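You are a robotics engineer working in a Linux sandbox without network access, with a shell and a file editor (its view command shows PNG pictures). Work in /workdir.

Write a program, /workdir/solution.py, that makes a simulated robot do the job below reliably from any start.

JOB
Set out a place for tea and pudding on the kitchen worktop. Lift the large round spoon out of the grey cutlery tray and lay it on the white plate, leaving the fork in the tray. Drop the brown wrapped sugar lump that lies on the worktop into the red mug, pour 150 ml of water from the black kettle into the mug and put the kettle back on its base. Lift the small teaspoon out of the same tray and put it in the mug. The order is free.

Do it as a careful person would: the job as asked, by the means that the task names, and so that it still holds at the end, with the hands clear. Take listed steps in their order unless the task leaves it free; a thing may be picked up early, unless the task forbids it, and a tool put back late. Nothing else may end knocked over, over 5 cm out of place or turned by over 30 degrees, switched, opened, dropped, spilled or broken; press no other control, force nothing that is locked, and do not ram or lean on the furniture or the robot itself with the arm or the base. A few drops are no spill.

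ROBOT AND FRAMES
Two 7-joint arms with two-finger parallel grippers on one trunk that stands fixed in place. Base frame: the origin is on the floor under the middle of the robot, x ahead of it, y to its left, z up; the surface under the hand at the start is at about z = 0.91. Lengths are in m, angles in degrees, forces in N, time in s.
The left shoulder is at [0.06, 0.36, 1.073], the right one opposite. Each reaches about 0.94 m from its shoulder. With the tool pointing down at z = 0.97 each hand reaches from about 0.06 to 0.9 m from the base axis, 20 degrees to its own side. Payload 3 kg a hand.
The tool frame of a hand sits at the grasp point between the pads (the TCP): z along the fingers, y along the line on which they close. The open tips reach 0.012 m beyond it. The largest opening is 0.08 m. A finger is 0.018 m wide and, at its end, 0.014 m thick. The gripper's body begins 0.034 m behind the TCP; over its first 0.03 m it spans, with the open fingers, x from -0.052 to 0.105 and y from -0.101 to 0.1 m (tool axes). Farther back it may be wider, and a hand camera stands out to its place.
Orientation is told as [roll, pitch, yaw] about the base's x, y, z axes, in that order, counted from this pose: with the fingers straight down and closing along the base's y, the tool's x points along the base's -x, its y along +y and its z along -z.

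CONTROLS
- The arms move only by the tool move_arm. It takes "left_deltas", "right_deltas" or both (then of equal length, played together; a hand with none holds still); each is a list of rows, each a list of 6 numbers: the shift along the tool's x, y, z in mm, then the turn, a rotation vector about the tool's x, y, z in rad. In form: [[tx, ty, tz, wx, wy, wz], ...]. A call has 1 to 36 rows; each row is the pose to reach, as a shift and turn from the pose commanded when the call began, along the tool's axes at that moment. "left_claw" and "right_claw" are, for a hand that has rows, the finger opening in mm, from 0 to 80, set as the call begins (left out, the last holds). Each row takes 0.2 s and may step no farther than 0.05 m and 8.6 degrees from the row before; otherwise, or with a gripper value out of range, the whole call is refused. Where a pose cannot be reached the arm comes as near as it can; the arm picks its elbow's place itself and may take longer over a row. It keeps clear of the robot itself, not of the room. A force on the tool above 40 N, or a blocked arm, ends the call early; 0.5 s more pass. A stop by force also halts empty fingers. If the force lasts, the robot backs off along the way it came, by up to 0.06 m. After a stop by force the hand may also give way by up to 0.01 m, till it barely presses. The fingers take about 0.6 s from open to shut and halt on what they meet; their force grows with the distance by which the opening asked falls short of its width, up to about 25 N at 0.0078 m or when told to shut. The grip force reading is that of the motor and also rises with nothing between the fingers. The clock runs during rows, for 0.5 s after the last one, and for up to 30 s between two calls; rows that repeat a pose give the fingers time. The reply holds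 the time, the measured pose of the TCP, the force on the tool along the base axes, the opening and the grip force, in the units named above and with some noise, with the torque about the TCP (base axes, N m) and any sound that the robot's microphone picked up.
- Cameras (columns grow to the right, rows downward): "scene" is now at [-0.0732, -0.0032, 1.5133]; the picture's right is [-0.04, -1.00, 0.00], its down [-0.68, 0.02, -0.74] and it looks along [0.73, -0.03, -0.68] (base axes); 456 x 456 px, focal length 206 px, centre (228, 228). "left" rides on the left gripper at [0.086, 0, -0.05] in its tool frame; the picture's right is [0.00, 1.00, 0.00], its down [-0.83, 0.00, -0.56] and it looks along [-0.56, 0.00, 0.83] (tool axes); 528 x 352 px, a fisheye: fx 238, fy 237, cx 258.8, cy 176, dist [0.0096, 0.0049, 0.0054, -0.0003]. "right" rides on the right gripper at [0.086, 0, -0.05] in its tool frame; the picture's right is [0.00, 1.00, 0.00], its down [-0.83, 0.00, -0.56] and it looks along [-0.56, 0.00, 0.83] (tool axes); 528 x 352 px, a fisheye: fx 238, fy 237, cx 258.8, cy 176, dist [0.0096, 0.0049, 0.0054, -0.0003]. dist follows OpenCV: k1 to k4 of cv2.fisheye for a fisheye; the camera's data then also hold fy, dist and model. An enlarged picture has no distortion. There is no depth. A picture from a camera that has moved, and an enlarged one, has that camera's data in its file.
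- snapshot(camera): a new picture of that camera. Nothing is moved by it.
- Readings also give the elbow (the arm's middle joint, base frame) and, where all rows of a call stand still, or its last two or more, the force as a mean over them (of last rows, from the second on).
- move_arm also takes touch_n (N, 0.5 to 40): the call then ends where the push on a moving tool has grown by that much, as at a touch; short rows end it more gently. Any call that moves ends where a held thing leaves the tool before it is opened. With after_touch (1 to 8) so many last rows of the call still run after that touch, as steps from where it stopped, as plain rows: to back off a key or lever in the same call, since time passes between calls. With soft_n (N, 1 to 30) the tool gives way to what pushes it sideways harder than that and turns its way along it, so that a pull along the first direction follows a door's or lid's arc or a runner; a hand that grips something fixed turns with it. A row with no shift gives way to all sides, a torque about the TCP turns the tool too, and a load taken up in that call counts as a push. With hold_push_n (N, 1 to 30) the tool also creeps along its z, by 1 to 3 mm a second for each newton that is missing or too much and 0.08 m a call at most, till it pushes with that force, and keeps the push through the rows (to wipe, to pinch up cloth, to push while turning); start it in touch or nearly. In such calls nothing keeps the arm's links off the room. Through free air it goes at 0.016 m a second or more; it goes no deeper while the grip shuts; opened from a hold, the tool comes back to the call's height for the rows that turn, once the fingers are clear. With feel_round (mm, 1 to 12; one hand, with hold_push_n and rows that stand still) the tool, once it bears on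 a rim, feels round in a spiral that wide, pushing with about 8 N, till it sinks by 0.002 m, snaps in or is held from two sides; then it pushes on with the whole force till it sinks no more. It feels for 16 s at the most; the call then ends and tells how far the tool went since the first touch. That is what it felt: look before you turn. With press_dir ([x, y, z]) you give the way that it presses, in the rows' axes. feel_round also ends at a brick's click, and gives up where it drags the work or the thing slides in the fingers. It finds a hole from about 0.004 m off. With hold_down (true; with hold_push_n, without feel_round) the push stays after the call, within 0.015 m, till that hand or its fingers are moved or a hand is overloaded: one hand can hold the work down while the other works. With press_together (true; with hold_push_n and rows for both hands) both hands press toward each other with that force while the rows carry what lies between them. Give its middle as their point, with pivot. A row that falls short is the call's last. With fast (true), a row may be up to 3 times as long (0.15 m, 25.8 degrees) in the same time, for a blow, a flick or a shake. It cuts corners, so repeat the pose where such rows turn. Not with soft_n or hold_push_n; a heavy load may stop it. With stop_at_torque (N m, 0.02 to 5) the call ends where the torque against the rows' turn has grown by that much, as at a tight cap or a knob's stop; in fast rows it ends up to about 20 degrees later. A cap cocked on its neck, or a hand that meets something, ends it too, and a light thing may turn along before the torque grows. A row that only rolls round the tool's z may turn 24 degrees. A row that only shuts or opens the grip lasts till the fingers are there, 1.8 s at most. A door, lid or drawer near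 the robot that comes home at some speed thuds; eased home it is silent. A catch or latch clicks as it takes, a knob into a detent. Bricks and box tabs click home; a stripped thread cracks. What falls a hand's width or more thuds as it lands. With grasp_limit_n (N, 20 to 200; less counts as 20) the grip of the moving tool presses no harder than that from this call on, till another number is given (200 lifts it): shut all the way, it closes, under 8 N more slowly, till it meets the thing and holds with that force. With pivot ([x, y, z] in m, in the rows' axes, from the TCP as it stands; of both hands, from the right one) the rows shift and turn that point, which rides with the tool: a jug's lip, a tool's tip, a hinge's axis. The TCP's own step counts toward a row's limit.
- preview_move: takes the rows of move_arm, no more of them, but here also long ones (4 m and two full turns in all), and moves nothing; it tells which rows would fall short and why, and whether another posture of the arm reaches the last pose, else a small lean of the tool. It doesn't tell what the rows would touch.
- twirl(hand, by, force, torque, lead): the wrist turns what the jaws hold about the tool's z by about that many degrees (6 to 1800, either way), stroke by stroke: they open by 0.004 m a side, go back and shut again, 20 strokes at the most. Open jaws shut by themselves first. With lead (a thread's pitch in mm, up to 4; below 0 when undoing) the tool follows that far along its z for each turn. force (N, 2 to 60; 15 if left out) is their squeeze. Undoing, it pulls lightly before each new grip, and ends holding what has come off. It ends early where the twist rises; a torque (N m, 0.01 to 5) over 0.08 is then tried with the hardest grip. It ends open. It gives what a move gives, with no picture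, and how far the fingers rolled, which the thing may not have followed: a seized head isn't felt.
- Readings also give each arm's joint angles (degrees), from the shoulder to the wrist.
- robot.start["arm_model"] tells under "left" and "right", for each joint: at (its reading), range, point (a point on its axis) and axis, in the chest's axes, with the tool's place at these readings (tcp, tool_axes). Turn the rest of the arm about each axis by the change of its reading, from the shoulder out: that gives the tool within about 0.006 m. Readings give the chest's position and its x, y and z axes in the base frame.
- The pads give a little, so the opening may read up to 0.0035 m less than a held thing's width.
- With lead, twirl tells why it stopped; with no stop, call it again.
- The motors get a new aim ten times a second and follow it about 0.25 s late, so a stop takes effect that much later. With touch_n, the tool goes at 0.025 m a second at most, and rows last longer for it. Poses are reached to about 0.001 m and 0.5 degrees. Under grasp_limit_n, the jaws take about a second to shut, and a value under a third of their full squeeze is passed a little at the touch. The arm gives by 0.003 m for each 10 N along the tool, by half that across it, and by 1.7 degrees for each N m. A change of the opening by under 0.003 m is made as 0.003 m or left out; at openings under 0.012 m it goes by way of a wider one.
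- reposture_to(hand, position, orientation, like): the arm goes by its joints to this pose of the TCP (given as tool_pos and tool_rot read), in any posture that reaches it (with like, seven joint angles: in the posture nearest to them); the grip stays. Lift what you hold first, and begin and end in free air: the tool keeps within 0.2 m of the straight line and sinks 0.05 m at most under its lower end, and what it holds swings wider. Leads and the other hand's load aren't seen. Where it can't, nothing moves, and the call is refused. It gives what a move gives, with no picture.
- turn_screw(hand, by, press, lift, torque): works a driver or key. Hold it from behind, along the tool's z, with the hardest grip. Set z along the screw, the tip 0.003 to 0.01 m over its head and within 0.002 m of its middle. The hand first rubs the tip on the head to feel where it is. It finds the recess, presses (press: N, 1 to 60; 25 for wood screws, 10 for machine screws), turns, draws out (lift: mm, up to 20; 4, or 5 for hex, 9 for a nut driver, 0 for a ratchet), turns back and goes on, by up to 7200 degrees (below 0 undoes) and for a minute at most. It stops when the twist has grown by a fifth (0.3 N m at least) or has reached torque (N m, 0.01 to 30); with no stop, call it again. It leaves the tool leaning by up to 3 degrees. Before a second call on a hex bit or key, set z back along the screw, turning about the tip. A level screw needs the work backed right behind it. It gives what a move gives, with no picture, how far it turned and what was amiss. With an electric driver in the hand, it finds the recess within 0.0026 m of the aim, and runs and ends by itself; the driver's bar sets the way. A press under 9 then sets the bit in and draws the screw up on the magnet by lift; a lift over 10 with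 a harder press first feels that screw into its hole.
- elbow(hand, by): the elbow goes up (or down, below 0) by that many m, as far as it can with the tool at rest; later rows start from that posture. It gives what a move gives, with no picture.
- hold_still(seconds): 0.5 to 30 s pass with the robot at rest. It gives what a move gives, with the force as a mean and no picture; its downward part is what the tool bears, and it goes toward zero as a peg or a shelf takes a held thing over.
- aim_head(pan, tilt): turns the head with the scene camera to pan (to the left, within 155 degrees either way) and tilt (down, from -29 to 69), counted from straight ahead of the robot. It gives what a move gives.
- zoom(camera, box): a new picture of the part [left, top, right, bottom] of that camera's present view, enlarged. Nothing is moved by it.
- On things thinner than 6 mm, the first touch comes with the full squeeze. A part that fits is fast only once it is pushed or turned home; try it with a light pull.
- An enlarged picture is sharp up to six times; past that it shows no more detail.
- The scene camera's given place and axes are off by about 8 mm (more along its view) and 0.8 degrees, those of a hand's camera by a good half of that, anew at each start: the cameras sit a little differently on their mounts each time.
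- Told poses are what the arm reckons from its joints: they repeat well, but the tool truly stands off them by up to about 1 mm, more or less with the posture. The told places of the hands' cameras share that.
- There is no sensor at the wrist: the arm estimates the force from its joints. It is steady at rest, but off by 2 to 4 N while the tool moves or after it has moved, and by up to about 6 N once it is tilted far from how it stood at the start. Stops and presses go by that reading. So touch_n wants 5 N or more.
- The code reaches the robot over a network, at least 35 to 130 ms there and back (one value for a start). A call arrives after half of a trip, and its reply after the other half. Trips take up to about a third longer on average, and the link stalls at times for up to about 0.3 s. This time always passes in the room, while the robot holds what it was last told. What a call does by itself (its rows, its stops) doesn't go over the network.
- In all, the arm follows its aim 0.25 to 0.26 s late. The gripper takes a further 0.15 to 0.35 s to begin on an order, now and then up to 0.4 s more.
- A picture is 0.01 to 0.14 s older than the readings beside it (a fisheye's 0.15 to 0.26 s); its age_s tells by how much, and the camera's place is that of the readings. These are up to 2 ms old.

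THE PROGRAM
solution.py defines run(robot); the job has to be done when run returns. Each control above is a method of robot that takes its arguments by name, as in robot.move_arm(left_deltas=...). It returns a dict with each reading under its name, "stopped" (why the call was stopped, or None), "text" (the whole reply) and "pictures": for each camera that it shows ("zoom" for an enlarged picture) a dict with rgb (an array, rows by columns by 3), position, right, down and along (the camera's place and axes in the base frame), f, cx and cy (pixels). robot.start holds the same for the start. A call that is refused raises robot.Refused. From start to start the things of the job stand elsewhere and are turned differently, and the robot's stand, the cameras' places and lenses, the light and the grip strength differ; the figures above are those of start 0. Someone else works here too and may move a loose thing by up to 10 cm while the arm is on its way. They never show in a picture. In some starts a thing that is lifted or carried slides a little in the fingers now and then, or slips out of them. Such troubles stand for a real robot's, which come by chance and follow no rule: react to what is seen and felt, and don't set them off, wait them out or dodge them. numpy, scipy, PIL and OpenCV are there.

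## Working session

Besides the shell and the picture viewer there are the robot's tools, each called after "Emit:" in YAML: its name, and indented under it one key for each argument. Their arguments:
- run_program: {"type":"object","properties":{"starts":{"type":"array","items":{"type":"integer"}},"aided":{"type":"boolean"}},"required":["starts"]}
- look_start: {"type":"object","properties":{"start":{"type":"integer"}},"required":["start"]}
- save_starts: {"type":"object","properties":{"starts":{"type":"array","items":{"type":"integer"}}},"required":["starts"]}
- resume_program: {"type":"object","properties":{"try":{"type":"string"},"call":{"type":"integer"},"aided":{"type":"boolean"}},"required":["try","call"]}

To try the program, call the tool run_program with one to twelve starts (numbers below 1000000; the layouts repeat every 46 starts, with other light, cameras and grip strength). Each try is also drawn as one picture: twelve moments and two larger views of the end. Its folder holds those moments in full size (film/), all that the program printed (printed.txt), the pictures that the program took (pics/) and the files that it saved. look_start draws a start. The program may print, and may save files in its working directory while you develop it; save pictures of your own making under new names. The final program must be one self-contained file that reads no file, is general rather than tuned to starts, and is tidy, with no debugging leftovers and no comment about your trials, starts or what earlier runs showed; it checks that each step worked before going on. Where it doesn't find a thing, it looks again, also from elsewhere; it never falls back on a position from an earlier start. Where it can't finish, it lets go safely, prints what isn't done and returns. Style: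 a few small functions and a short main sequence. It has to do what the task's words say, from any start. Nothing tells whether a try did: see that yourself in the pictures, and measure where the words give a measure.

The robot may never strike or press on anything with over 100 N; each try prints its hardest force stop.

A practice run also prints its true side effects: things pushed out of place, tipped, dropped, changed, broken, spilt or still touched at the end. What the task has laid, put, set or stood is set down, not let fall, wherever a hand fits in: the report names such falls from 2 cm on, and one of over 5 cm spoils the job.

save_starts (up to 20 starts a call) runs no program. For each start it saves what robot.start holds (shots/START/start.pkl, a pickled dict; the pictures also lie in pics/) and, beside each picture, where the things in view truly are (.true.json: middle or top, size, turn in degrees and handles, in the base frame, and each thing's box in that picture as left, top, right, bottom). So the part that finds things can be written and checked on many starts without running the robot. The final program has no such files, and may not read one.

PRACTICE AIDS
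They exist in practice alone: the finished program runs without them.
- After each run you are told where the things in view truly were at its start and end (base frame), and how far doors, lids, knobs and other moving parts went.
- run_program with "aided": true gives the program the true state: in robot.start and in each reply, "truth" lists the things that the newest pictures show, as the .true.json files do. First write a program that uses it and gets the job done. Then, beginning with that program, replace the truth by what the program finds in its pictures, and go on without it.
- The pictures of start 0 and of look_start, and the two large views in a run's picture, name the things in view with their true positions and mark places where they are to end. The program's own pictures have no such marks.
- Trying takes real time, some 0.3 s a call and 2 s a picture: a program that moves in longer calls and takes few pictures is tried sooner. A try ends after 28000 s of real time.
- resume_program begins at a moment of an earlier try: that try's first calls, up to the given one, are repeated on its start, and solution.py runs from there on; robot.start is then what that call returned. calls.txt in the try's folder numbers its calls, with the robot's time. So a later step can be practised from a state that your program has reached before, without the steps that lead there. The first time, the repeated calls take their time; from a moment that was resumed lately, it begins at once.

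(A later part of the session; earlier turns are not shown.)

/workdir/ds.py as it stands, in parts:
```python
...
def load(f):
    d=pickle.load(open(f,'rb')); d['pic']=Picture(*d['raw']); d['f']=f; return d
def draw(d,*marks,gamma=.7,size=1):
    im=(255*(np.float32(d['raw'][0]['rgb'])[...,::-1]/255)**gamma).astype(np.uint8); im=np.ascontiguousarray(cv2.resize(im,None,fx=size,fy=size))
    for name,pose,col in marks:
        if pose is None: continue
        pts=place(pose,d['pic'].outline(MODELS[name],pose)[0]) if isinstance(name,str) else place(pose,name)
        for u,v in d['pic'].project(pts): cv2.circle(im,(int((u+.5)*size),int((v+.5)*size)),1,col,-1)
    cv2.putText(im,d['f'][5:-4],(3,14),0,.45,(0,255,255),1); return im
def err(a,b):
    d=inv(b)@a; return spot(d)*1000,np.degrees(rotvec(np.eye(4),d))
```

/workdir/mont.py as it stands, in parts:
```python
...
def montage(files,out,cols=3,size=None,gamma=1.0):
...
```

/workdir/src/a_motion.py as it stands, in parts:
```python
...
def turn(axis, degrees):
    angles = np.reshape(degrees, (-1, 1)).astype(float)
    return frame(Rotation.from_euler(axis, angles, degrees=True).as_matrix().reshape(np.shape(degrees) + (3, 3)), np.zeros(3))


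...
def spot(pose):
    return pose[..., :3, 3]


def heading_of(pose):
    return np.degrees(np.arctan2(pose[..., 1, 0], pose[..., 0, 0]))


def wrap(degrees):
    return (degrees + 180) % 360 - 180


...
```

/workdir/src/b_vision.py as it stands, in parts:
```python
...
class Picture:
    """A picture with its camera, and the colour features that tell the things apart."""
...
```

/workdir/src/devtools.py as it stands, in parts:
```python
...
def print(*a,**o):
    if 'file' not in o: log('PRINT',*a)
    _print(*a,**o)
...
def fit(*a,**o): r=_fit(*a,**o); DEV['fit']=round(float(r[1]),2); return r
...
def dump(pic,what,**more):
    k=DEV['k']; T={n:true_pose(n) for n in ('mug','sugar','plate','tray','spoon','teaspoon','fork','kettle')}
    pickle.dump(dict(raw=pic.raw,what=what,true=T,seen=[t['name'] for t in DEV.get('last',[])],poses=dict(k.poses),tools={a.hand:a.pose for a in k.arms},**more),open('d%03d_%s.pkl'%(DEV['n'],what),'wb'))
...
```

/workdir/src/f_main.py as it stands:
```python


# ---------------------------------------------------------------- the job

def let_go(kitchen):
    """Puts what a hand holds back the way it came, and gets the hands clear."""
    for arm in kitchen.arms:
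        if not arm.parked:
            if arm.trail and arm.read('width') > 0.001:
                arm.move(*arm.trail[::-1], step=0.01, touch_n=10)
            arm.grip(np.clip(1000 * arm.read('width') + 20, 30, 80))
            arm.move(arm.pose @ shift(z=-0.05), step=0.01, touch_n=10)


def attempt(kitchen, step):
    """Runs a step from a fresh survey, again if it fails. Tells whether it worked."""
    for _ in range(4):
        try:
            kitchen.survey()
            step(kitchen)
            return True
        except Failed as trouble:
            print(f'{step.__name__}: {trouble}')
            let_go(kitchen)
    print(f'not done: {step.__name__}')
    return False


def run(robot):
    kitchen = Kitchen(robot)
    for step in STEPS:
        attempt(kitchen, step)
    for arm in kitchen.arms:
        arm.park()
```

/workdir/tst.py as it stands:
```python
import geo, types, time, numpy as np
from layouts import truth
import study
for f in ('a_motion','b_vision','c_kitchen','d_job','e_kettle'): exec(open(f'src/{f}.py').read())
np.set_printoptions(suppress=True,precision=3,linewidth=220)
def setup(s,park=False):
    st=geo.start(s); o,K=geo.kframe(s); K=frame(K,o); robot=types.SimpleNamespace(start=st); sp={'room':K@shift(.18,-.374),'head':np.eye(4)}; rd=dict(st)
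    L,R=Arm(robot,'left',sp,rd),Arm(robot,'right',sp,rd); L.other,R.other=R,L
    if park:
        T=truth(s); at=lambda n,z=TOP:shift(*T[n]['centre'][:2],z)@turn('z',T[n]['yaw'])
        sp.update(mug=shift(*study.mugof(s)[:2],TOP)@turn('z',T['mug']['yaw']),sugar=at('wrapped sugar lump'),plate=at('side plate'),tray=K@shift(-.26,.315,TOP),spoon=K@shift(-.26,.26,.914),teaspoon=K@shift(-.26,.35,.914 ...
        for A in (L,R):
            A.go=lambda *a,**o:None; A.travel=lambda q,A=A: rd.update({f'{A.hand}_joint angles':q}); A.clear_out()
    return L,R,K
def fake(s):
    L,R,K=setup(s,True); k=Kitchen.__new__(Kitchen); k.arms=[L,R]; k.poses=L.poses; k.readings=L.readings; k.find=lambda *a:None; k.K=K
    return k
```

```bash
cd /workdir; cat runs/027_start3/log.txt | cut -c1-220; ls runs/027_start3 | head -100
```

```text
[12 19 36] survey [0.91, 0.67, 0.63, 0.85] plate [-2.8  0.7  0. ] tray [-4.  -6.3  0. ] sugar [-2.9  1.4  0. ] mug [-0.1  1.4  0. ] kettle [0.1 1.1 0. ]
[18 44 54] sees mug True [0.67] err [1.1 2.  0. ] rot [ 0.   0.  -1.5]
[21 47 59] sees mug True [0.68] err [0.8 1.8 0. ] rot [ 0.   0.  -1.1]
[21 47 59] rim 0.571 1.362 142
[21 47 63] choose take right 1.381 [163.22, -23.59, 0.87, 0.04, 0.01] 4s
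[26 57 74] stays mug True 0.6 0.6
[29 61 79] stays mug True 0.36 0.36
[30 67 84] touch False short by [ 0.1 -0.4  0.5] z 0.995
[31 69 85] grip right 0.0062
[35 77 97] touch False short by [0.1 1.  2.2] z 0.996
[40 84 104] sees mug True [0.73] err [1.  2.1 0. ] rot [ 0.   0.  -0.3]
[40 84 104] rim 0.787 1.617 170
[40 84 104] === DONE fetch_mug real 69s
[48 96 117] survey [0.91, 0.67, 0.58, 0.88] plate [-2.8  0.7  0. ] tray [-4.  -6.3  0. ] sugar [-2.9  1.4  0. ] mug [1.  2.1 0. ] kettle [0.1 1.1 0. ]
[61 119 146] kettle 0.67 err [ 1.1 -2.1  0. ] rot [0.  0.  0.2] z 0.926 base [0.86, 0.065, 0.921] true [860.2  64.7 925.9]
[61 119 154] choose turn_kettle right 1.486 [172.61, -8.37, 154.59, -1.0, -0.15, 0.1, 0.01] 8s
[61 119 157] choose stroke right 1.276 [-87.12, 37.86, 46.17, 0.02, -0.48] 3s
[68 151 183] grip right 0.025
[71 160 198] choose stroke right 1.566 [-21.73, 48.45, 6.93, 5.32, -0.91] 3s
[75 171 207] grip right 0.023
[97 208 248] kettle 0.62 err [-0.4  0.4  0. ] rot [ 0.  0. -0.] z 0.926 base [0.86, 0.065, 0.921] true [859.6  63.5 926. ]
[97 208 253] choose seize_kettle right 1.522 [-3.46, 135.72, 1.0, -0.05, 0.04, 0.06] 5s
[102 230 269] grip right 0.0
[105 233 275] in hand 0.57 tcp [ 96.2  -0.9 151.9] dir [-3.8  0.8  0.1] err [-0.4 -0.3  0.3] rot [-0.2 -0.8 -0.3] true tilt [0.1 0.1] lip [377.   64.6 211.9] on base [ 1.3 -1.9  5. ]
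[108 240 288] in hand 0.57 tcp [ 97.1  -1.  155.1] dir [-4.3  3.   0.3] err [4.7 1.1 2. ] rot [ 0.  -3.4 -0.6] true tilt [1.  0.3] lip [375.   63.4 257.7] on base [-3.7 -2.7 51.8]
[108 240 290] pour plan 1.566 [130.3   1.    0.    0.    0. ]
[112 255 311] stays mug True 0.36 0.36
[112 255 314] in hand 0.44 tcp [ 93.3  -0.4 155.8] dir [-4.6 -8.5 -1. ] err [ 2.5 -0.8  2. ] rot [ 0.2 -0.6  0.3] true tilt [53.7  1.3] lip [-90.2 -66.5 205.4]
[115 260 320] water 33.5 0.005 [14 16 18]
[115 260 320] tilt 62 volume 0
[118 265 328] stays mug True 0.24 0.24
[123 278 346] stays mug True 0.5 0.5
[123 278 348] in hand 0.44 tcp [ 92.6  -0.7 157.3] dir [ -4.7 -10.3  -0.8] err [ 0.9 -0.5  1.4] rot [0.3 0.3 0.2] true tilt [55.5  0.5] lip [-95.5 -61.2 171.7]
[126 283 354] water 7.5 0.004 [11 16 20]
[126 283 354] tilt 65.488 volume 0
[129 287 362] stays mug True 0.23 0.23
[134 301 379] stays mug True 0.54 0.54
[134 301 382] in hand 0.45 tcp [ 91.3  -1.  159.3] dir [ -4.8 -12.1  -0.6] err [-1.6 -1.   1.5] rot [0.  1.6 0.4] true tilt [58.3  0.5] lip [-90.7 -67.2 158.3]
[137 305 389] water 28.0 0.003 [12 18 21]
[137 305 389] tilt 68.977 volume 0
[140 310 396] stays mug True 0.22 0.22
[145 323 415] stays mug True 0.54 0.54
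[145 323 417] in hand 0.44 tcp [ 90.9  -0.9 159.3] dir [ -5.  -12.7  -0.4] err [-1.7 -0.9  1.4] rot [-0.   1.7  0.3] true tilt [61.2  0.6] lip [-88.1 -68.9 148.8]
[148 328 424] water 24.5 0.002 [16 20 21]
[148 328 424] tilt 72.465 volume 0
[151 332 431] stays mug True 0.22 0.22
[156 346 457] stays mug True 0.57 0.57
[156 346 459] in hand 0.45 tcp [ 92.1  -0.4 156. ] dir [ -5.2 -11.1  -0.4] err [ 1.9 -0.9  1.7] rot [ 0.1 -0.   0.1] true tilt [64.9  0.7] lip [-89.4 -67.1 138.1]
[159 350 466] water 7.5 0.004 [15 18 21]
[159 350 466] tilt 75.953 volume 0
[162 354 473] stays mug True 0.23 0.23
[167 367 508] stays mug True 0.55 0.55
[167 367 510] in hand 0.44 tcp [ 93.   -0.8 153. ] dir [ -5.  -10.    0.3] err [ 4.8 -2.7  2.3] rot [-0.7 -1.4  0.1] true tilt [68.1  0.9] lip [-89.2 -67.2 135.1]
[170 371 517] water 33.5 0.003 [16 19 22]
[170 371 517] tilt 79.442 volume 0
[173 376 524] stays mug True 0.27 0.27
[178 389 563] stays mug True 0.58 0.58
[178 389 565] in hand 0.45 tcp [ 92.9  -0.6 153. ] dir [-5.2 -9.8  0.3] err [ 6.  -2.2  2.2] rot [-0.5 -1.7 -0. ] true tilt [71.5  0.9] lip [-88.4 -66.6 134.7]
[181 394 572] water 23.5 0.003 [17 19 22]
[181 394 572] tilt 82.93 volume 0
[184 398 579] stays mug True 0.4 0.4
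[189 411 624] stays mug True 0.57 0.57
[189 411 627] in hand 0.44 tcp [ 91.2  -0.5 156.7] dir [ -5.4 -12.   -0.7] err [ 1.3 -0.2  2. ] rot [0.4 0.6 0.1] true tilt [74.9  0.9] lip [-88.9 -67.4 131.9]
[192 416 634] water 39.5 0.003 [12 19 22]
[192 416 634] tilt 86.419 volume 0
[195 420 641] stays mug True 0.45 0.45
[200 434 692] stays mug True 0.57 0.57
[200 434 694] in hand 0.43 tcp [ 92.3  -1.1 156.5] dir [ -5.2 -12.1  -0.8] err [-0.1 -0.2  2.7] rot [0.4 0.6 0.5] true tilt [78.   1.4] lip [-90.4 -66.9 125.6]
[203 437 705] water 13.5 0.004 [11 20 21]
[203 437 705] tilt 89.907 volume 0
[206 441 725] stays mug True 0.43 0.43
[211 454 811] stays mug True 0.54 0.54
[211 454 812] in hand 0.43 tcp [ 91.9  -0.6 158.8] dir [ -5.7 -14.2   0.3] err [-4.3 -3.3  3. ] rot [-1.   2.4 -0. ] true tilt [81.5  1.3] lip [-90.3 -66.  125.1]
[214 458 826] water 27.0 0.1 [19 20 22]
[214 458 826] tilt 93.395 volume 80.85
[217 463 847] stays mug True 0.34 0.34
[222 476 925] stays mug True 0.53 0.53
[222 476 928] in hand 0.43 tcp [ 92.7  -0.6 156.4] dir [ -5.6 -12.6  -0.5] err [-0.3 -0.9  2.6] rot [-0.   0.6  0. ] true tilt [82.9  1.3] lip [-89.8 -62.8 122.3]
[225 480 937] water 39.5 0.103 [19 20 21]
[225 480 937] tilt 95.003 volume 128.975
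[228 484 953] stays mug True 0.34 0.34
[233 497 1004] stays mug True 0.52 0.52
[233 497 1006] in hand 0.43 tcp [ 92.1  -0.7 158.3] dir [ -5.6 -14.    0.2] err [-2.9 -2.9  2.5] rot [-0.8  1.7 -0.2] true tilt [83.2  1.3] lip [-90.9 -65.9 125. ]
[236 502 1014] water 43.5 0.099 [19 19 21]
[236 502 1014] tilt 95.492 volume 144.375
[239 506 1027] stays mug True 0.33 0.33
[244 519 1078] stays mug True 0.5 0.5
[244 519 1081] in hand 0.43 tcp [ 93.6  -0.2 156.6] dir [ -5.6 -13.1  -0.3] err [-2.1 -1.6  2.6] rot [-0.2  1.  -0. ] true tilt [83.8  1.7] lip [-91.8 -64.3 123. ]
[247 524 1092] water 48.0 0.101 [19 20 21]
[247 524 1092] tilt 95.742 volume 161.7
[251 535 1110] in hand 0.58 tcp [ 96.5  -1.8 157.6] dir [-6.3  0.6 -1.6] err [1.6 1.6 0.2] rot [ 0.4 -1.9 -0.2] true tilt [-3.3  1.2] lip [367.3  59.8 266.2] on base [ 3.  -9.3 56.1]
[254 541 1119] in hand 0.57 tcp [ 96.2  -2.2 157.1] dir [-6.1  0.9 -1.7] err [-0.2  1.8  3.1] rot [ 0.5 -0.8  0.1] true tilt [-1.4  0.1] lip [375.4  65.4 229.6] on base [ 4.7 -1.4 21.2]
[258 548 1130] in hand 0.56 tcp [ 95.6  -2.7 155.5] dir [-5.9  2.  -1.8] err [6.  2.1 0.2] rot [ 0.6 -3.2  0.3] true tilt [-1.5 -0.3] lip [373.9  64.1 215.1] on base [ 3.8 -0.6  6.7]
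[258 548 1130] stands [3.8 0.5 1.4] [-0.3  1.   0.2]
[261 556 1135] === DONE pour_water real 1019s
[269 569 1149] survey [0.91, 0.67, 0.61, 0.87] plate [-2.8  0.7  0. ] tray [-4.  -6.3  0. ] sugar [-2.9  1.4  0. ] mug [1.  2.1 0. ] kettle [-0.8  1.8  0. ]
[275 580 1160] sees sugar True [0.79] err [1.6 0.4 0. ] rot [  0.   0. 176.]
[275 580 1163] choose take right 1.483 [-88.69, -10.91, -0.0, 62.4, -13.17, -0.0, -0.01, 0.05] 4s
[280 589 1169] stays sugar True 0.77 0.77
[283 592 1172] stays sugar True 0.69 0.69
[284 598 1175] touch False short by [ 0.2 -0.5  0.1] z 0.924
[285 600 1176] grip right 0.0331
[286 600 1182] MOVED wrapped sugar lump [0.604, -0.184, 0.916] [0.546, -0.008, 1.072] -61.0 -37.0 tool at 0.009
[288 605 1185] stays mug True 0.67 0.67
[289 605 1187] MOVED wrapped sugar lump [0.546, -0.008, 1.072] [0.547, -0.008, 1.011] -37.0 -36.0 tool at 0.008
[290 608 1190] MOVED wrapped sugar lump [0.547, -0.008, 1.011] [0.553, 0.005, 0.949] -36.0 -55.0 tool at 0.072
[291 610 1194] MOVED wrapped sugar lump [0.553, 0.005, 0.949] [0.556, 0.005, 0.953] -55.0 -50.0 tool at 0.167
[294 615 1199] sees mug True [0.75] err [1.5 1.5 0. ] rot [ 0.   0.  -0.5]
[294 615 1199] brown 0.099
[294 615 1199] === DONE drop_sugar real 50s
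[301 625 1209] survey [0.91, 0.67, 0.17, 0.85] plate [-2.8  0.7  0. ] tray [-4.  -6.3  0. ] sugar NONE mug [1.5 1.5 0. ] kettle [-0.8  1.8  0. ]
[305 632 1214] sees teaspoon True [0.91, 0.88, 0.79] err [-1.9 -0.6  0.3] rot [0.  0.  1.1]
[305 632 1215] sees tray True [0.72] err [-0.5 -0.9  0. ] rot [  -0.    -0.  -179.7]
[305 632 1218] choose take left 1.348 [11.48, 70.67, 75.38, 0.03, -0.08, 0.01] 4s
[313 649 1235] stays teaspoon True 0.85 0.85
[316 653 1240] stays teaspoon True 0.73 0.73
[318 660 1245] touch True short by [-1.6 -0.1  8.3] z 0.929
[319 661 1247] grip left 0.009
[322 670 1257] stays mug True 0.57 0.57
[323 670 1265] MOVED wrapped sugar lump [0.556, 0.005, 0.953] [0.556, 0.005, 0.922] -50.0 -39.0 tool at 0.122
[325 679 1273] touch True short by [ 0.  -0.2  8.7] z 1.04
[326 679 1279] MOVED teaspoon [0.545, -0.008, 0.992] [0.54, -0.019, 0.98] 74.0 70.0 tool at 0.06
[331 687 1304] sees mug True [0.68] err [ 1.8 -0.2  0. ] rot [ 0.   0.  -0.5]
[331 687 1304] rim 0.0 1.922 2
[331 687 1304] === DONE stand_teaspoon real 95s
[337 696 1333] survey [0.91, 0.68, 0.08, 0.85] plate [-2.8  0.7  0. ] tray [-0.5 -0.9  0. ] sugar NONE mug [ 1.8 -0.2  0. ] kettle [-0.8  1.8  0. ]
[343 705 1365] sees mug True [0.63] err [1.2 1.8 0. ] rot [0.  0.  2.6]
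[343 705 1365] rim 0.0 1.641 0
[343 705 1369] choose take right -0.005 [161.36, -36.4, 0.83, 0.04, -0.04] 4s
[343 705 1369] PRINT return_mug: no arm can handle the mug
[353 724 1431] survey [0.91, 0.68, 0.1, 0.85] plate [-2.8  0.7  0. ] tray [-0.5 -0.9  0. ] sugar NONE mug [1.2 1.8 0. ] kettle [-0.8  1.8  0. ]
[359 733 1461] sees mug True [0.65] err [1.  1.8 0. ] rot [ 0.   0.  -0.6]
[359 733 1461] rim 0.0 1.591 0
[359 733 1465] choose take right 1.345 [157.69, -25.27, 0.49, -0.1, 0.09] 4s
[365 744 1514] stays mug True 0.64 0.64
[368 748 1531] stays mug True 0.47 0.47
[369 754 1546] touch False short by [-0.   0.   0.1] z 0.994
[370 756 1550] grip right 0.0062
[375 765 1571] touch True short by [0.6 0.1 3.7] z 0.996
[380 772 1591] sees mug True [0.62] err [1.9 1.5 0. ] rot [0.  0.  0.1]
[380 772 1591] rim 0.0 1.193 2
[380 772 1591] === DONE return_mug real 160s
[389 785 1625] survey [0.91, 0.68, 0.31, 0.82] plate [-2.8  0.7  0. ] tray [-0.5 -0.9  0. ] sugar NONE mug [1.9 1.5 0. ] kettle [-0.8  1.8  0. ]
[393 792 1641] sees plate True [0.79] err [-1.7 -0.5  0. ] rot [0.  0.  9.5]
[397 797 1655] sees spoon True [0.3, 0.32, 0.3, 0.78, 0.73, 0.69] err [ -0.9 137.6  -1.5] rot [0.  0.  0.3]
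[397 797 1655] sees tray True [0.59] err [ 0.6 -2.5  0. ] rot [0.  0.  0.7]
[397 797 1659] choose take left 1.35 [-1.04, -0.45, -35.72, 0.02, -0.01, 0.01] 4s
[402 809 1684] stays spoon True 0.62 0.71
[405 813 1697] stays spoon False 0.57 0.69
[405 813 1697] PRINT lay_spoon: the spoon has been moved
[411 822 1720] survey [0.91, 0.68, 0.31, 0.82] plate [-1.7 -0.5  0. ] tray [ 0.6 -2.5  0. ] sugar NONE mug [1.9 1.5 0. ] kettle [-0.8  1.8  0. ]
[415 829 1738] sees plate True [0.87] err [-0.2 -0.8  0. ] rot [ 0.   0.  39.7]
[418 833 1748] sees spoon True [0.23, 0.22, 0.23, 0.93, 0.9, 0.86] err [-0.5  0.2  1.3] rot [0.  0.  0.6]
[418 833 1748] sees tray True [0.59] err [ 0.1 -0.6  0. ] rot [0.  0.  0.8]
[418 833 1752] choose take left 1.379 [0.81, -0.36, -18.37, 0.0, 0.03, 0.04] 4s
[423 844 1779] stays spoon True 0.82 0.82
[426 848 1789] stays spoon True 0.81 0.81
[428 856 1807] touch True short by [ 0.3 -0.2  6.1] z 0.927
[429 857 1810] grip left 0.009
[430 857 1818] STOP move_arm stopped in row 11 (left hand): the held thing left the tool; the commanded pose is now the measured one
[430 857 1818] DEVIATES move_arm left from [  5.3  12.2  -1.8 126.    0.9  40.9   3.5] want [ 14.5  17.3   6.2 109.3  -1.6  56.5   4.1] got [ 10.6  12.7   3.2 115.8  -0.4  52.9   4.5] gap 0.072
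[430 861 1818] PRINT lay_spoon: stopped in row 11 (left hand): the held thing left the tool; the commanded pose is now the measured one
[437 870 1841] survey [0.9, 0.67, 0.33, 0.82] plate [-0.2 -0.8  0. ] tray [0.1 0.4 0. ] sugar NONE mug [1.9 1.5 0. ] kettle [-0.8  1.8  0. ]
[441 877 1862] sees plate True [0.74] err [-0.1 -2.2  0. ] rot [ -0.   -0.  -98.5]
[444 881 1876] sees spoon True [0.28, 0.32, 0.29, 0.81, 0.72, 0.76] err [-0.2 -0.7 -2.1] rot [0.  0.  0.7]
[444 881 1876] sees tray True [0.55] err [-0.6 -1.3  0. ] rot [0.  0.  0.6]
[444 881 1880] choose take left -0.039 [-10.0, -0.75, -162.42, -0.08, -0.01, 0.02] 4s
[444 881 1880] PRINT lay_spoon: no arm can handle the spoon
[451 897 1923] survey [0.9, 0.67, 0.31, 0.82] plate [-0.1 -2.2  0. ] tray [-0.6 -1.3  0. ] sugar NONE mug [1.9 1.5 0. ] kettle [-0.8  1.8  0. ]
[455 903 1941] sees plate True [0.81] err [-0.9 -1.6  0. ] rot [  0.    0.  138.4]
[458 907 1954] sees spoon True [0.24, 0.24, 0.3, 0.79, 0.68, 0.7] err [-0.1 -1.   0.1] rot [0.  0.  0.5]
[458 907 1954] sees tray True [0.49] err [-0.9 -3.8  0. ] rot [  -0.    -0.  -179.7]
[458 907 1958] choose take left -0.039 [-10.0, -0.9, -11.89, 0.01, 0.07, 0.02] 4s
[458 907 1958] PRINT lay_spoon: no arm can handle the spoon
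[460 917 1983] PRINT not done: lay_spoon
calls.txt
d012_survey.pkl
d018_view.pkl
d021_view.pkl
d026_take.pkl
d029_take.pkl
d034_bring.pkl
d040_view.pkl
d048_survey.pkl
d052_view.pkl
d061_view.pkl
d089_view.pkl
d097_view.pkl
d105_seize_kettle.pkl
d108_pour_water.pkl
d112_pour.pkl
d115_pour.pkl
d118_pour.pkl
d123_pour.pkl
d126_pour.pkl
d129_pour.pkl
d134_pour.pkl
d137_pour.pkl
d140_pour.pkl
d145_pour.pkl
d148_pour.pkl
d151_pour.pkl
d156_pour.pkl
d159_pour.pkl
d162_pour.pkl
d167_pour.pkl
d170_pour.pkl
d173_pour.pkl
d178_pour.pkl
d181_pour.pkl
d184_pour.pkl
d189_pour.pkl
d192_pour.pkl
d195_pour.pkl
d200_pour.pkl
d203_pour.pkl
d206_pour.pkl
d211_pour.pkl
d214_pour.pkl
d217_pour.pkl
d222_pour.pkl
d225_pour.pkl
d228_pour.pkl
d233_pour.pkl
d236_pour.pkl
d239_pour.pkl
d244_pour.pkl
d247_pour.pkl
d251_set_kettle_down.pkl
d254_set_kettle_down.pkl
d258_set_kettle_down.pkl
d269_survey.pkl
d275_view.pkl
d280_take.pkl
d283_take.pkl
d288_bring.pkl
d294_view.pkl
d301_survey.pkl
d305_view.pkl
d313_take.pkl
d316_take.pkl
d322_bring.pkl
d331_view.pkl
d337_survey.pkl
d343_view.pkl
d353_survey.pkl
d359_view.pkl
d365_take.pkl
d368_take.pkl
d373_bring.pkl
d380_view.pkl
d389_survey.pkl
d393_view.pkl
d397_view.pkl
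d402_take.pkl
d405_take.pkl
d411_survey.pkl
d415_view.pkl
d418_view.pkl
d423_take.pkl
d426_take.pkl
d437_survey.pkl
d441_view.pkl
d444_view.pkl
d451_survey.pkl
d455_view.pkl
d458_view.pkl
film
film.png
log.txt
pics
printed.txt
solution.py
```

```bash
cd /workdir; cat ds.py dry.py v14.py; ls runs/027_start0
```

```text
import glob,pickle,sys,time,numpy as np,cv2
from mont import montage
for f in ('a_motion','b_vision','c_kitchen','d_job','e_kettle'): exec(open(f'src/{f}.py').read())
np.set_printoptions(suppress=True,precision=1,linewidth=220)
def load(f):
    d=pickle.load(open(f,'rb')); d['pic']=Picture(*d['raw']); d['f']=f; return d
def draw(d,*marks,gamma=.7,size=1):
    im=(255*(np.float32(d['raw'][0]['rgb'])[...,::-1]/255)**gamma).astype(np.uint8); im=np.ascontiguousarray(cv2.resize(im,None,fx=size,fy=size))
    for name,pose,col in marks:
        if pose is None: continue
        pts=place(pose,d['pic'].outline(MODELS[name],pose)[0]) if isinstance(name,str) else place(pose,name)
        for u,v in d['pic'].project(pts): cv2.circle(im,(int((u+.5)*size),int((v+.5)*size)),1,col,-1)
    cv2.putText(im,d['f'][5:-4],(3,14),0,.45,(0,255,255),1); return im
def err(a,b):
    d=inv(b)@a; return spot(d)*1000,np.degrees(rotvec(np.eye(4),d))
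exec(open('tst.py').read().split("if __name__")[0])
import sys, traceback
exec(open('src/f_main.py').read())
def log(*a): pass
class Fake:
    Refused=KeyError
    def __init__(s,k): s.k=k; s.n=0; s.dist=0; s.worst=1; s.w=0
    def put(s,A,q):
        P=A.forward(q); h=A.hand
        return {'stopped':None,f'{h}_joint angles':q,f'{h}_tool_pos':spot(P),f'{h}_tool_rot':Rotation.from_matrix((P@tool(0))[:3,:3]).as_euler('xyz',degrees=True)}
    def reposture_to(s,hand,position,orientation,like):
        A=s.k.arms[hand=='right']; s.n+=1; s.dist+=np.abs(A.q-like).max()
        s.worst=min(s.worst,A.clearance(np.linspace(A.q,like,20),A.load)[0].min()); return s.put(A,np.array(like))
    def move_arm(s,**a):
        h='left' if 'left_deltas' in a else 'right'; A=s.k.arms[h=='right']; q=A.q
        for d in a[h+'_deltas']:
            q,m=A.solve(A.pose@frame(Rotation.from_rotvec(d[3:]).as_matrix(),np.array(d[:3])/1000),q,5)
            g=A.clearance(q,A.load,['kettle','mug'])[0]
            if m>.003 or g<0: OUT.append(f'!{sys._getframe(3).f_code.co_name} miss {m:.3f} gap {g:.3f}')
        r=s.put(A,q)
        if h+'_claw' in a:
            c=a[h+'_claw']; r[h+'_width']=c/1000 if c else {'stroke':.022,'seize_kettle':0}.get(sys._getframe(2).f_code.co_name,.01)
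        return r
def sees(k,p,name,near=None,reach=0): return True
Kitchen.sees=sees; Kitchen.stays=sees
class Pic:
    features={'brown':0,'red':0}
    def sample(s,f,p):
        r=np.ones(p.shape[:-1]); n=sys._getframe(1).f_code.co_name
        if n=='sees_handle' and K_.tea is not None:
            i=int((K_.tea-heading_of(K_.poses['mug']))%360//2); r=np.roll(np.r_[np.zeros((6,3)),r[6:]],i-3,0)
        return r
Kitchen.photo=lambda *a:Pic()
def survey(k):
    for a in k.arms: a.park()
Kitchen.survey=survey
fit=lambda p,n,pose,*a,**o:(pose,1)
def in_hand(arm,p,g,slide=0):
    if sys._getframe(1).f_code.co_name=='pour_water': return BAR@turn('z',YAW)@inv(BAR)@g
    return rocked(K_.g) if sys._getframe(1).f_code.co_name=='pour' else g
_pour=pour
def pour(k,arm,g,*a): k.g=g; _pour(k,arm,g,*a)
water=lambda *a: max(0,27*(sys._getframe(1).f_locals['tilt']-90))
_rel=release
def release(arm,*a):
    n=sys._getframe(1).f_code.co_name
    if n=='stand_teaspoon': K_.tea=np.degrees(np.arctan2(-arm.pose[1,2],-arm.pose[0,2]))
    if n=='lay_spoon': K_.laid=1
    _rel(arm,*a)
locate=lambda *a:(None,K_.laid)
def log(*a):
    if a[0]=='pour plan': OUT.append('pour:%.2f'%a[1])
_ch=Kitchen.choose
def choose(k,*a,**o):
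    r=_ch(k,*a,**o); n=sys._getframe(1).f_code.co_name
    if n!='view' or r[0]<1.25: OUT.append(f"{sys._getframe(2).f_code.co_name if n in ('take','view') else n}{'(v)'*(n=='view')}:{r[3].hand[0]}{r[0]:.2f}")
    return r
Kitchen.choose=choose
_rt=Arm.route; RT=[]
def route(A,g,sh):
    t=time.time()
    try: r=_rt(A,g,sh)
    except Failed:
        OUT.append(f'ROUTE {A.hand} {A.q.round().tolist()} {g.round().tolist()} {np.array(A.clearance(np.array([A.q,g]),A.load)).round(3).tolist()}'); raise
    RT.append(time.time()-t); return r
Arm.route=route
_print=print
def print(*a,**o): OUT.append('<<'+' '.join(map(str,a))+'>>')
STEPS=eval(sys.argv[2]) if len(sys.argv)>2 else [fetch_mug,pour_water,drop_sugar,stand_teaspoon,return_mug,lay_spoon]
for s in eval(sys.argv[1]):
    OUT=[]; RT[:]=[0]; t=time.time(); L,R,K=setup(s,True); P=L.poses; del P['base']
    K_=k=Kitchen.__new__(Kitchen); k.arms=[L,R]; k.poses=P; k.readings=L.readings; k.robot=Fake(k); k.tea=None; k.laid=0; YAW=RNG.uniform(-10,10)
    for A in (L,R): A.robot=k.robot; del A.go, A.travel; A.note(k.robot.put(A,A.rest))
    _K=Kitchen; Kitchen=type('K',(),{'__new__':lambda c,r:k,'find':_K.find})
    try: run(None)
    except Exception: OUT.append(traceback.format_exc()[-600:])
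    Kitchen=_K
    _print(s,*dict.fromkeys(OUT),f'| legs {k.robot.n} {k.robot.dist:.0f} worst {k.robot.worst:.3f} {time.time()-t:.0f}s route {sum(RT):.0f} max {max(RT):.1f}',flush=True)
exec(open('tst.py').read().split("if __name__")[0])
import sys,warnings; warnings.simplefilter('ignore')
def explain(A,path,q,but):
    load=A.load
    for i,pose in enumerate(path.poses):
        (q,miss),load=A.solve(pose,q,4),path.loads.get(i,load); b=A.balls(q)
        room=distance(A.poses,b[3:],but)-A.radii[3:]; far,near=np.sum(A.link<6),np.sum(A.link<4)
        oth=least_gap(b,A.other.balls(A.other.rest),A.radii[:,None]+A.other.radii); own=least_gap(b[far:],b[:near],A.radii[far:,None]+A.radii[:near])
        which=min(BULK,key=lambda n:(distance(A.poses,b[3:],[m for m in BULK if m!=n and not n.startswith(m)]+list(but))-A.radii[3:]).min())
        print(i,q.round(),'miss %.3f room %.3f %s link %d other %.3f own %.3f load %.3f'%(miss,room.min(),which,A.link[3:][room.argmin()],oth,own,A.clearance(q,load,but)[1]))
if __name__=='__main__':
  for s in eval(sys.argv[1]):
    L,R,K=setup(s,True); P=L.poses; P['base']=P['kettle']; room=P['room']; print('room',spot(room),heading_of(room),R.low,R.high)
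    P['mug']=frame(P['mug'][:3,:3],spot(room@shift(-.52,.22,TOP)))
    f=lambda t,*v:lift_path(P,on_base(P,t),*v)
    for A in (R,L):
        m,v,q=A.plan(f,[(90,300),(-30,30)]+POUR_BOUNDS,but=['kettle'],effort=6); print(A.hand,m,v); explain(A,f(*v),q,['kettle'])
calls.txt
d012_survey.pkl
d020_view.pkl
d023_view.pkl
d028_take.pkl
d031_take.pkl
d036_bring.pkl
d043_view.pkl
d053_survey.pkl
d057_view.pkl
d066_view.pkl
d090_view.pkl
d099_view.pkl
d108_seize_kettle.pkl
d111_pour_water.pkl
d115_pour.pkl
d118_pour.pkl
d121_pour.pkl
d124_set_kettle_down.pkl
d127_set_kettle_down.pkl
d131_set_kettle_down.pkl
d145_survey.pkl
d149_view.pkl
d159_view.pkl
d167_view.pkl
d176_view.pkl
d184_seize_kettle.pkl
d187_pour_water.pkl
d191_pour.pkl
d194_pour.pkl
d197_pour.pkl
d200_set_kettle_down.pkl
d203_set_kettle_down.pkl
d207_set_kettle_down.pkl
d220_survey.pkl
d224_view.pkl
d228_view.pkl
d240_survey.pkl
d244_view.pkl
d253_view.pkl
d266_survey.pkl
d272_view.pkl
d277_take.pkl
d280_take.pkl
d285_bring.pkl
d291_view.pkl
d298_survey.pkl
d302_view.pkl
d312_take.pkl
d315_take.pkl
d321_bring.pkl
d329_view.pkl
d336_survey.pkl
d341_view.pkl
d346_take.pkl
d349_take.pkl
d354_bring.pkl
d361_view.pkl
d370_survey.pkl
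d374_view.pkl
d377_view.pkl
d382_take.pkl
d385_take.pkl
d391_bring.pkl
d400_view.pkl
film
film.png
log.txt
pics
printed.txt
solution.py
```

```bash
cd /workdir; export OMP_NUM_THREADS=1 OPENBLAS_NUM_THREADS=1; cat mont.py; cat > w1.py <<'E'
from ds import *
ims=[]
for f in ['027_start0/d115_pour','027_start0/d121_pour','027_start3/d118_pour','027_start3/d217_pour','027_start3/d397_view','027_start3/d402_take','027_start3/d418_view','027_start3/d426_take','027_start3/d444_view']:
    d=load(f'runs/{f}.pkl')
    n='mug' if 'pour' in f else 'spoon'
    ims.append(draw(d,(n,d['true'][n],(0,255,0)),(n,d['poses'].get(n),(255,0,255))))
montage(ims,'mine/w1.png',3)
E
python3 w1.py
```

```text
import sys,cv2,numpy as np
def montage(files,out,cols=3,size=None,gamma=1.0):
    ims=[]
    for f in files:
        im=cv2.imread(f) if isinstance(f,str) else f
        if gamma!=1: im=(255*(im/255.)**gamma).astype(np.uint8)
        if size: s=size/max(im.shape[:2]); im=cv2.resize(im,None,fx=s,fy=s,interpolation=cv2.INTER_CUBIC if s>1 else cv2.INTER_AREA)
        if isinstance(f,str): cv2.putText(im,'/'.join([f.split('/')[-3][-9:],f.split('/')[-1]]) if f.count('/')>=2 else f,(3,14),0,0.45,(0,255,255),1)
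        ims.append(im)
    H=max(i.shape[0] for i in ims);W=max(i.shape[1] for i in ims)
    rows=(len(ims)+cols-1)//cols
    g=np.zeros((rows*H,cols*W,3),np.uint8)
    for k,i in enumerate(ims): g[k//cols*H:k//cols*H+i.shape[0],k%cols*W:k%cols*W+i.shape[1]]=i
    cv2.imwrite(out,g)
if __name__=='__main__':
    import argparse
    a=argparse.ArgumentParser(); a.add_argument('out'); a.add_argument('files',nargs='+'); a.add_argument('-c',type=int,default=3); a.add_argument('-s',type=int); a.add_argument('-g',type=float,default=1)
    a=a.parse_args(); montage(a.files,a.out,a.c,a.s,a.g)
```

View /workdir/mine/w1.png

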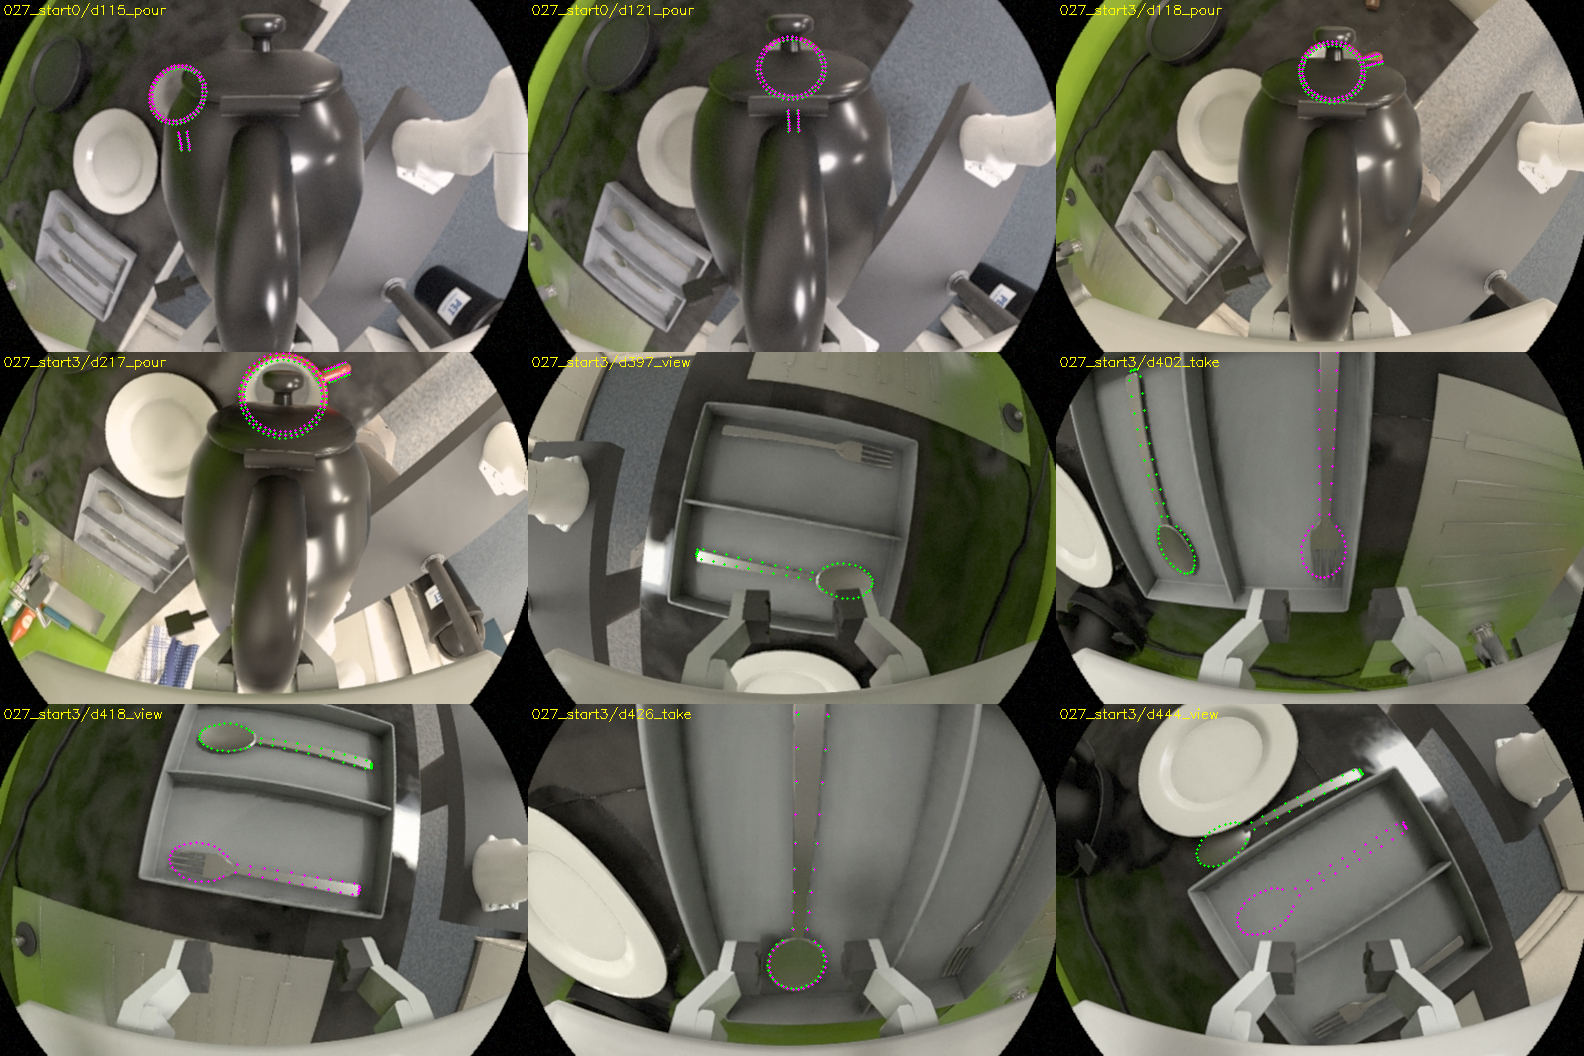

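```bash
cd /workdir; export OMP_NUM_THREADS=1 OPENBLAS_NUM_THREADS=1; cat > w1.py <<'E'
from ds import *
ims=[]
for f in ['027_start0/d149_view','027_start0/d159_view','027_start0/d224_view','027_start0/d228_view','027_start0/d244_view','027_start0/d253_view']:
    d=load(f'runs/{f}.pkl')
    print(f,d['camera'],err(d['poses']['kettle'],d['true']['kettle']), spot(d['pic'].camera)*1000, heading_of(d['true']['kettle']))
    ims.append(draw(d,('kettle',d['true']['kettle'],(0,255,0))))
montage(ims,'mine/w1.png',3)
E
python3 w1.py; sed -n 425,440p runs/027_start3/calls.txt | cut -c1-250
```

```text
027_start0/d149_view left (array([-0.6,  2. , -0. ]), array([0. , 0. , 1.6])) [ 655.   104.2 1169.6] 154.0
027_start0/d159_view right (array([-0.6,  2. , -0. ]), array([0. , 0. , 1.6])) [ 630.8 -189.9 1178.7] 154.0
027_start0/d224_view left (array([ 1.1,  3.9, -0. ]), array([0. , 0. , 2.1])) [ 644.3  112.3 1167.9] 151.0
027_start0/d228_view left (array([ 1.1,  3.9, -0. ]), array([0. , 0. , 2.1])) [ 636.9 -190.4 1179.5] 151.0
027_start0/d244_view left (array([ 9.8,  2.9, -0. ]), array([ 0. ,  0. , 12.2])) [ 611.5  140.2 1164.8] 151.0
027_start0/d253_view right (array([ 9.8,  2.9, -0. ]), array([ 0. ,  0. , 12.2])) [ 636.2 -185.1 1171.5] 151.0
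425 848.4 s hold_still
426 848.5 s snapshot
427 855.1 s move_arm
428 855.9 s move_arm
429 857.4 s move_arm
430 860.6 s move_arm
431 862.2 s move_arm
432 864.7 s move_arm
433 866.6 s reposture_to
434 868.4 s reposture_to
435 869.5 s hold_still
436 869.5 s snapshot
437 869.6 s zoom
438 873.6 s reposture_to
439 876.1 s reposture_to
440 877.1 s hold_still
```

View /workdir/mine/w1.png

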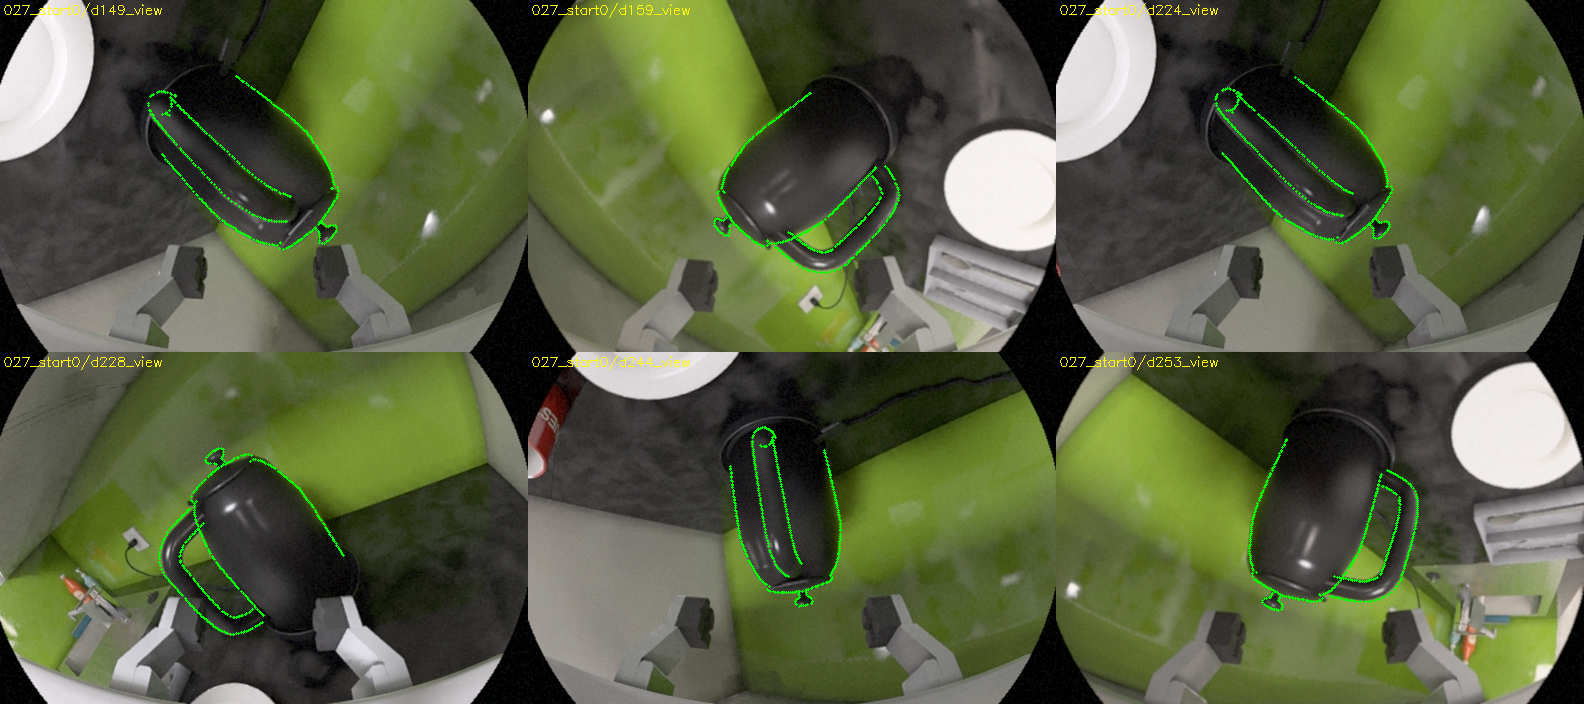

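```bash
cd /workdir; export OMP_NUM_THREADS=1 OPENBLAS_NUM_THREADS=1; ls runs | tail -30 | tr '\n' ' '; cat > w2.py <<'E'
from ds import *
import re
pairs=[]
for r in sorted(glob.glob('runs/02[3-9]_start*')):
    fs=sorted(glob.glob(r+'/d*_view.pkl')); ks=[]
    for f in fs:
        d=pickle.load(open(f,'rb'))
        if d['true'].get('kettle') is None: continue
        cam=Picture(*d['raw']).camera; v=spot(d['true']['kettle'])+(0,0,.13)-spot(cam)
        if v@cam[:3,2]/np.linalg.norm(v)>.99: ks.append(f)
    pairs+=list(zip(ks[::2],ks[1::2]))
pickle.dump(pairs,open('mine/pairs.pkl','wb'))
for a,b in pairs:
    A,B=load(a),load(b); T=A['true']['kettle']; pics=[A['pic'],B['pic']]
    az=[wrap(np.degrees(np.arctan2(*(spot(p.camera)-spot(T))[1::-1]))-heading_of(T)) for p in pics]
    out=[]
    for y in range(-16,17,4):
        p,s=fit(pics,'kettle',T@turn('z',y),(.008,.008,0,0),first=300); out.append('%.2f'%s)
    out2=[]
    for y in range(-16,17,4):
        p,s=fit(pics,'kettle body',T@turn('z',y),(.008,.008,0,0),depth=.003,first=300); out2.append('%.2f'%s)
    print(a[5:-9],np.round(az),*out,'|',*out2,flush=True)
E
python3 w2.py
```

```text
016_start29 017_start24 017_start29 018_start24 018_start29 019_start12 019_start24 019_start3 019_start6 020_start0 020_start12 021_start0 021_start12 022_start12 023_start0 023_start3 024_start0 024_start3 025_start0 025_start3 026_start12 026_start156 026_start16 026_start17 026_start29 026_start36 026_start6 026_start64 027_start0 027_start3 025_start0/d128 [-136.  -67.] 0.61 0.65 0.64 0.64 0.67 0.66 0.63 0.61 0.59 | 0.28 0.26 0.31 0.35 0.37 0.35 0.30 0.28 0.27
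025_start0/d172 [-5. 64.] 0.60 0.61 0.61 0.61 0.65 0.61 0.60 0.59 0.55 | 0.31 0.32 0.35 0.34 0.32 0.29 0.31 0.31 0.29
025_start0/d368 [ 1. 72.] 0.55 0.53 0.53 0.56 0.57 0.52 0.51 0.51 0.49 | 0.19 0.21 0.23 0.22 0.21 0.17 0.14 0.13 0.15
025_start0/d387 [ 2. 72.] 0.55 0.54 0.52 0.55 0.57 0.52 0.51 0.51 0.50 | 0.18 0.19 0.23 0.22 0.21 0.18 0.14 0.12 0.13
025_start3/d127 [-135.  -67.] 0.61 0.63 0.63 0.64 0.67 0.67 0.63 0.61 0.60 | 0.23 0.27 0.33 0.39 0.39 0.35 0.32 0.29 0.29
025_start3/d170 [-1. 68.] 0.59 0.60 0.60 0.61 0.64 0.60 0.58 0.58 0.58 | 0.31 0.32 0.33 0.33 0.33 0.26 0.28 0.29 0.31
025_start3/d369 [ 1. 76.] 0.44 0.45 0.49 0.51 0.53 0.51 0.45 0.46 0.44 | 0.21 0.19 0.17 0.23 0.32 0.33 0.25 0.20 0.23
025_start3/d384 [-2. 69.] 0.45 0.47 0.48 0.53 0.52 0.49 0.45 0.44 0.42 | 0.18 0.16 0.23 0.28 0.33 0.39 0.30 0.22 0.20
026_start12/d048 [-138.  -70.] 0.61 0.64 0.62 0.65 0.66 0.65 0.61 0.60 0.58 | 0.25 0.28 0.33 0.39 0.39 0.38 0.31 0.28 0.28
026_start156/d036 [-136.  -67.] 0.63 0.65 0.63 0.64 0.68 0.67 0.64 0.62 0.61 | 0.23 0.25 0.30 0.35 0.39 0.38 0.34 0.30 0.29
026_start16/d038 [-136.  -66.] 0.60 0.64 0.63 0.65 0.66 0.64 0.62 0.60 0.59 | 0.24 0.28 0.33 0.38 0.40 0.37 0.33 0.32 0.31
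026_start17/d027 [-136.  -68.] 0.64 0.66 0.64 0.65 0.68 0.68 0.66 0.65 0.63 | 0.24 0.25 0.29 0.37 0.38 0.39 0.35 0.30 0.30
026_start29/d028 [-137.  -68.] 0.59 0.60 0.63 0.63 0.65 0.64 0.62 0.61 0.60 | 0.25 0.25 0.31 0.36 0.38 0.36 0.32 0.30 0.27
026_start36/d027 [-137.  -67.] 0.58 0.62 0.62 0.62 0.66 0.64 0.62 0.61 0.59 | 0.25 0.22 0.28 0.35 0.38 0.37 0.35 0.33 0.30
026_start64/d031 [-137.  -67.] 0.57 0.60 0.63 0.63 0.65 0.63 0.60 0.58 0.56 | 0.26 0.26 0.28 0.33 0.36 0.32 0.28 0.28 0.26
027_start0/d057 [-140.  -65.] 0.58 0.60 0.62 0.64 0.66 0.64 0.61 0.62 0.61 | 0.28 0.31 0.33 0.39 0.41 0.35 0.34 0.33 0.33
027_start0/d090 [-7. 62.] 0.61 0.63 0.63 0.63 0.66 0.63 0.62 0.61 0.57 | 0.34 0.35 0.39 0.39 0.39 0.35 0.37 0.35 0.31
027_start0/d149 [-8. 61.] 0.59 0.61 0.60 0.62 0.65 0.61 0.60 0.58 0.54 | 0.28 0.28 0.31 0.35 0.36 0.30 0.32 0.32 0.29
027_start0/d167 [-8. 61.] 0.60 0.61 0.61 0.62 0.66 0.62 0.61 0.59 0.55 | 0.28 0.29 0.33 0.35 0.35 0.29 0.31 0.30 0.28
027_start0/d224 [-5. 64.] 0.59 0.60 0.60 0.61 0.66 0.62 0.61 0.61 0.57 | 0.28 0.27 0.29 0.31 0.32 0.28 0.31 0.32 0.27
Still running in the background as job /tmp/bash_jobs.1000/041a5d0ba1bd (pid 6071).
```

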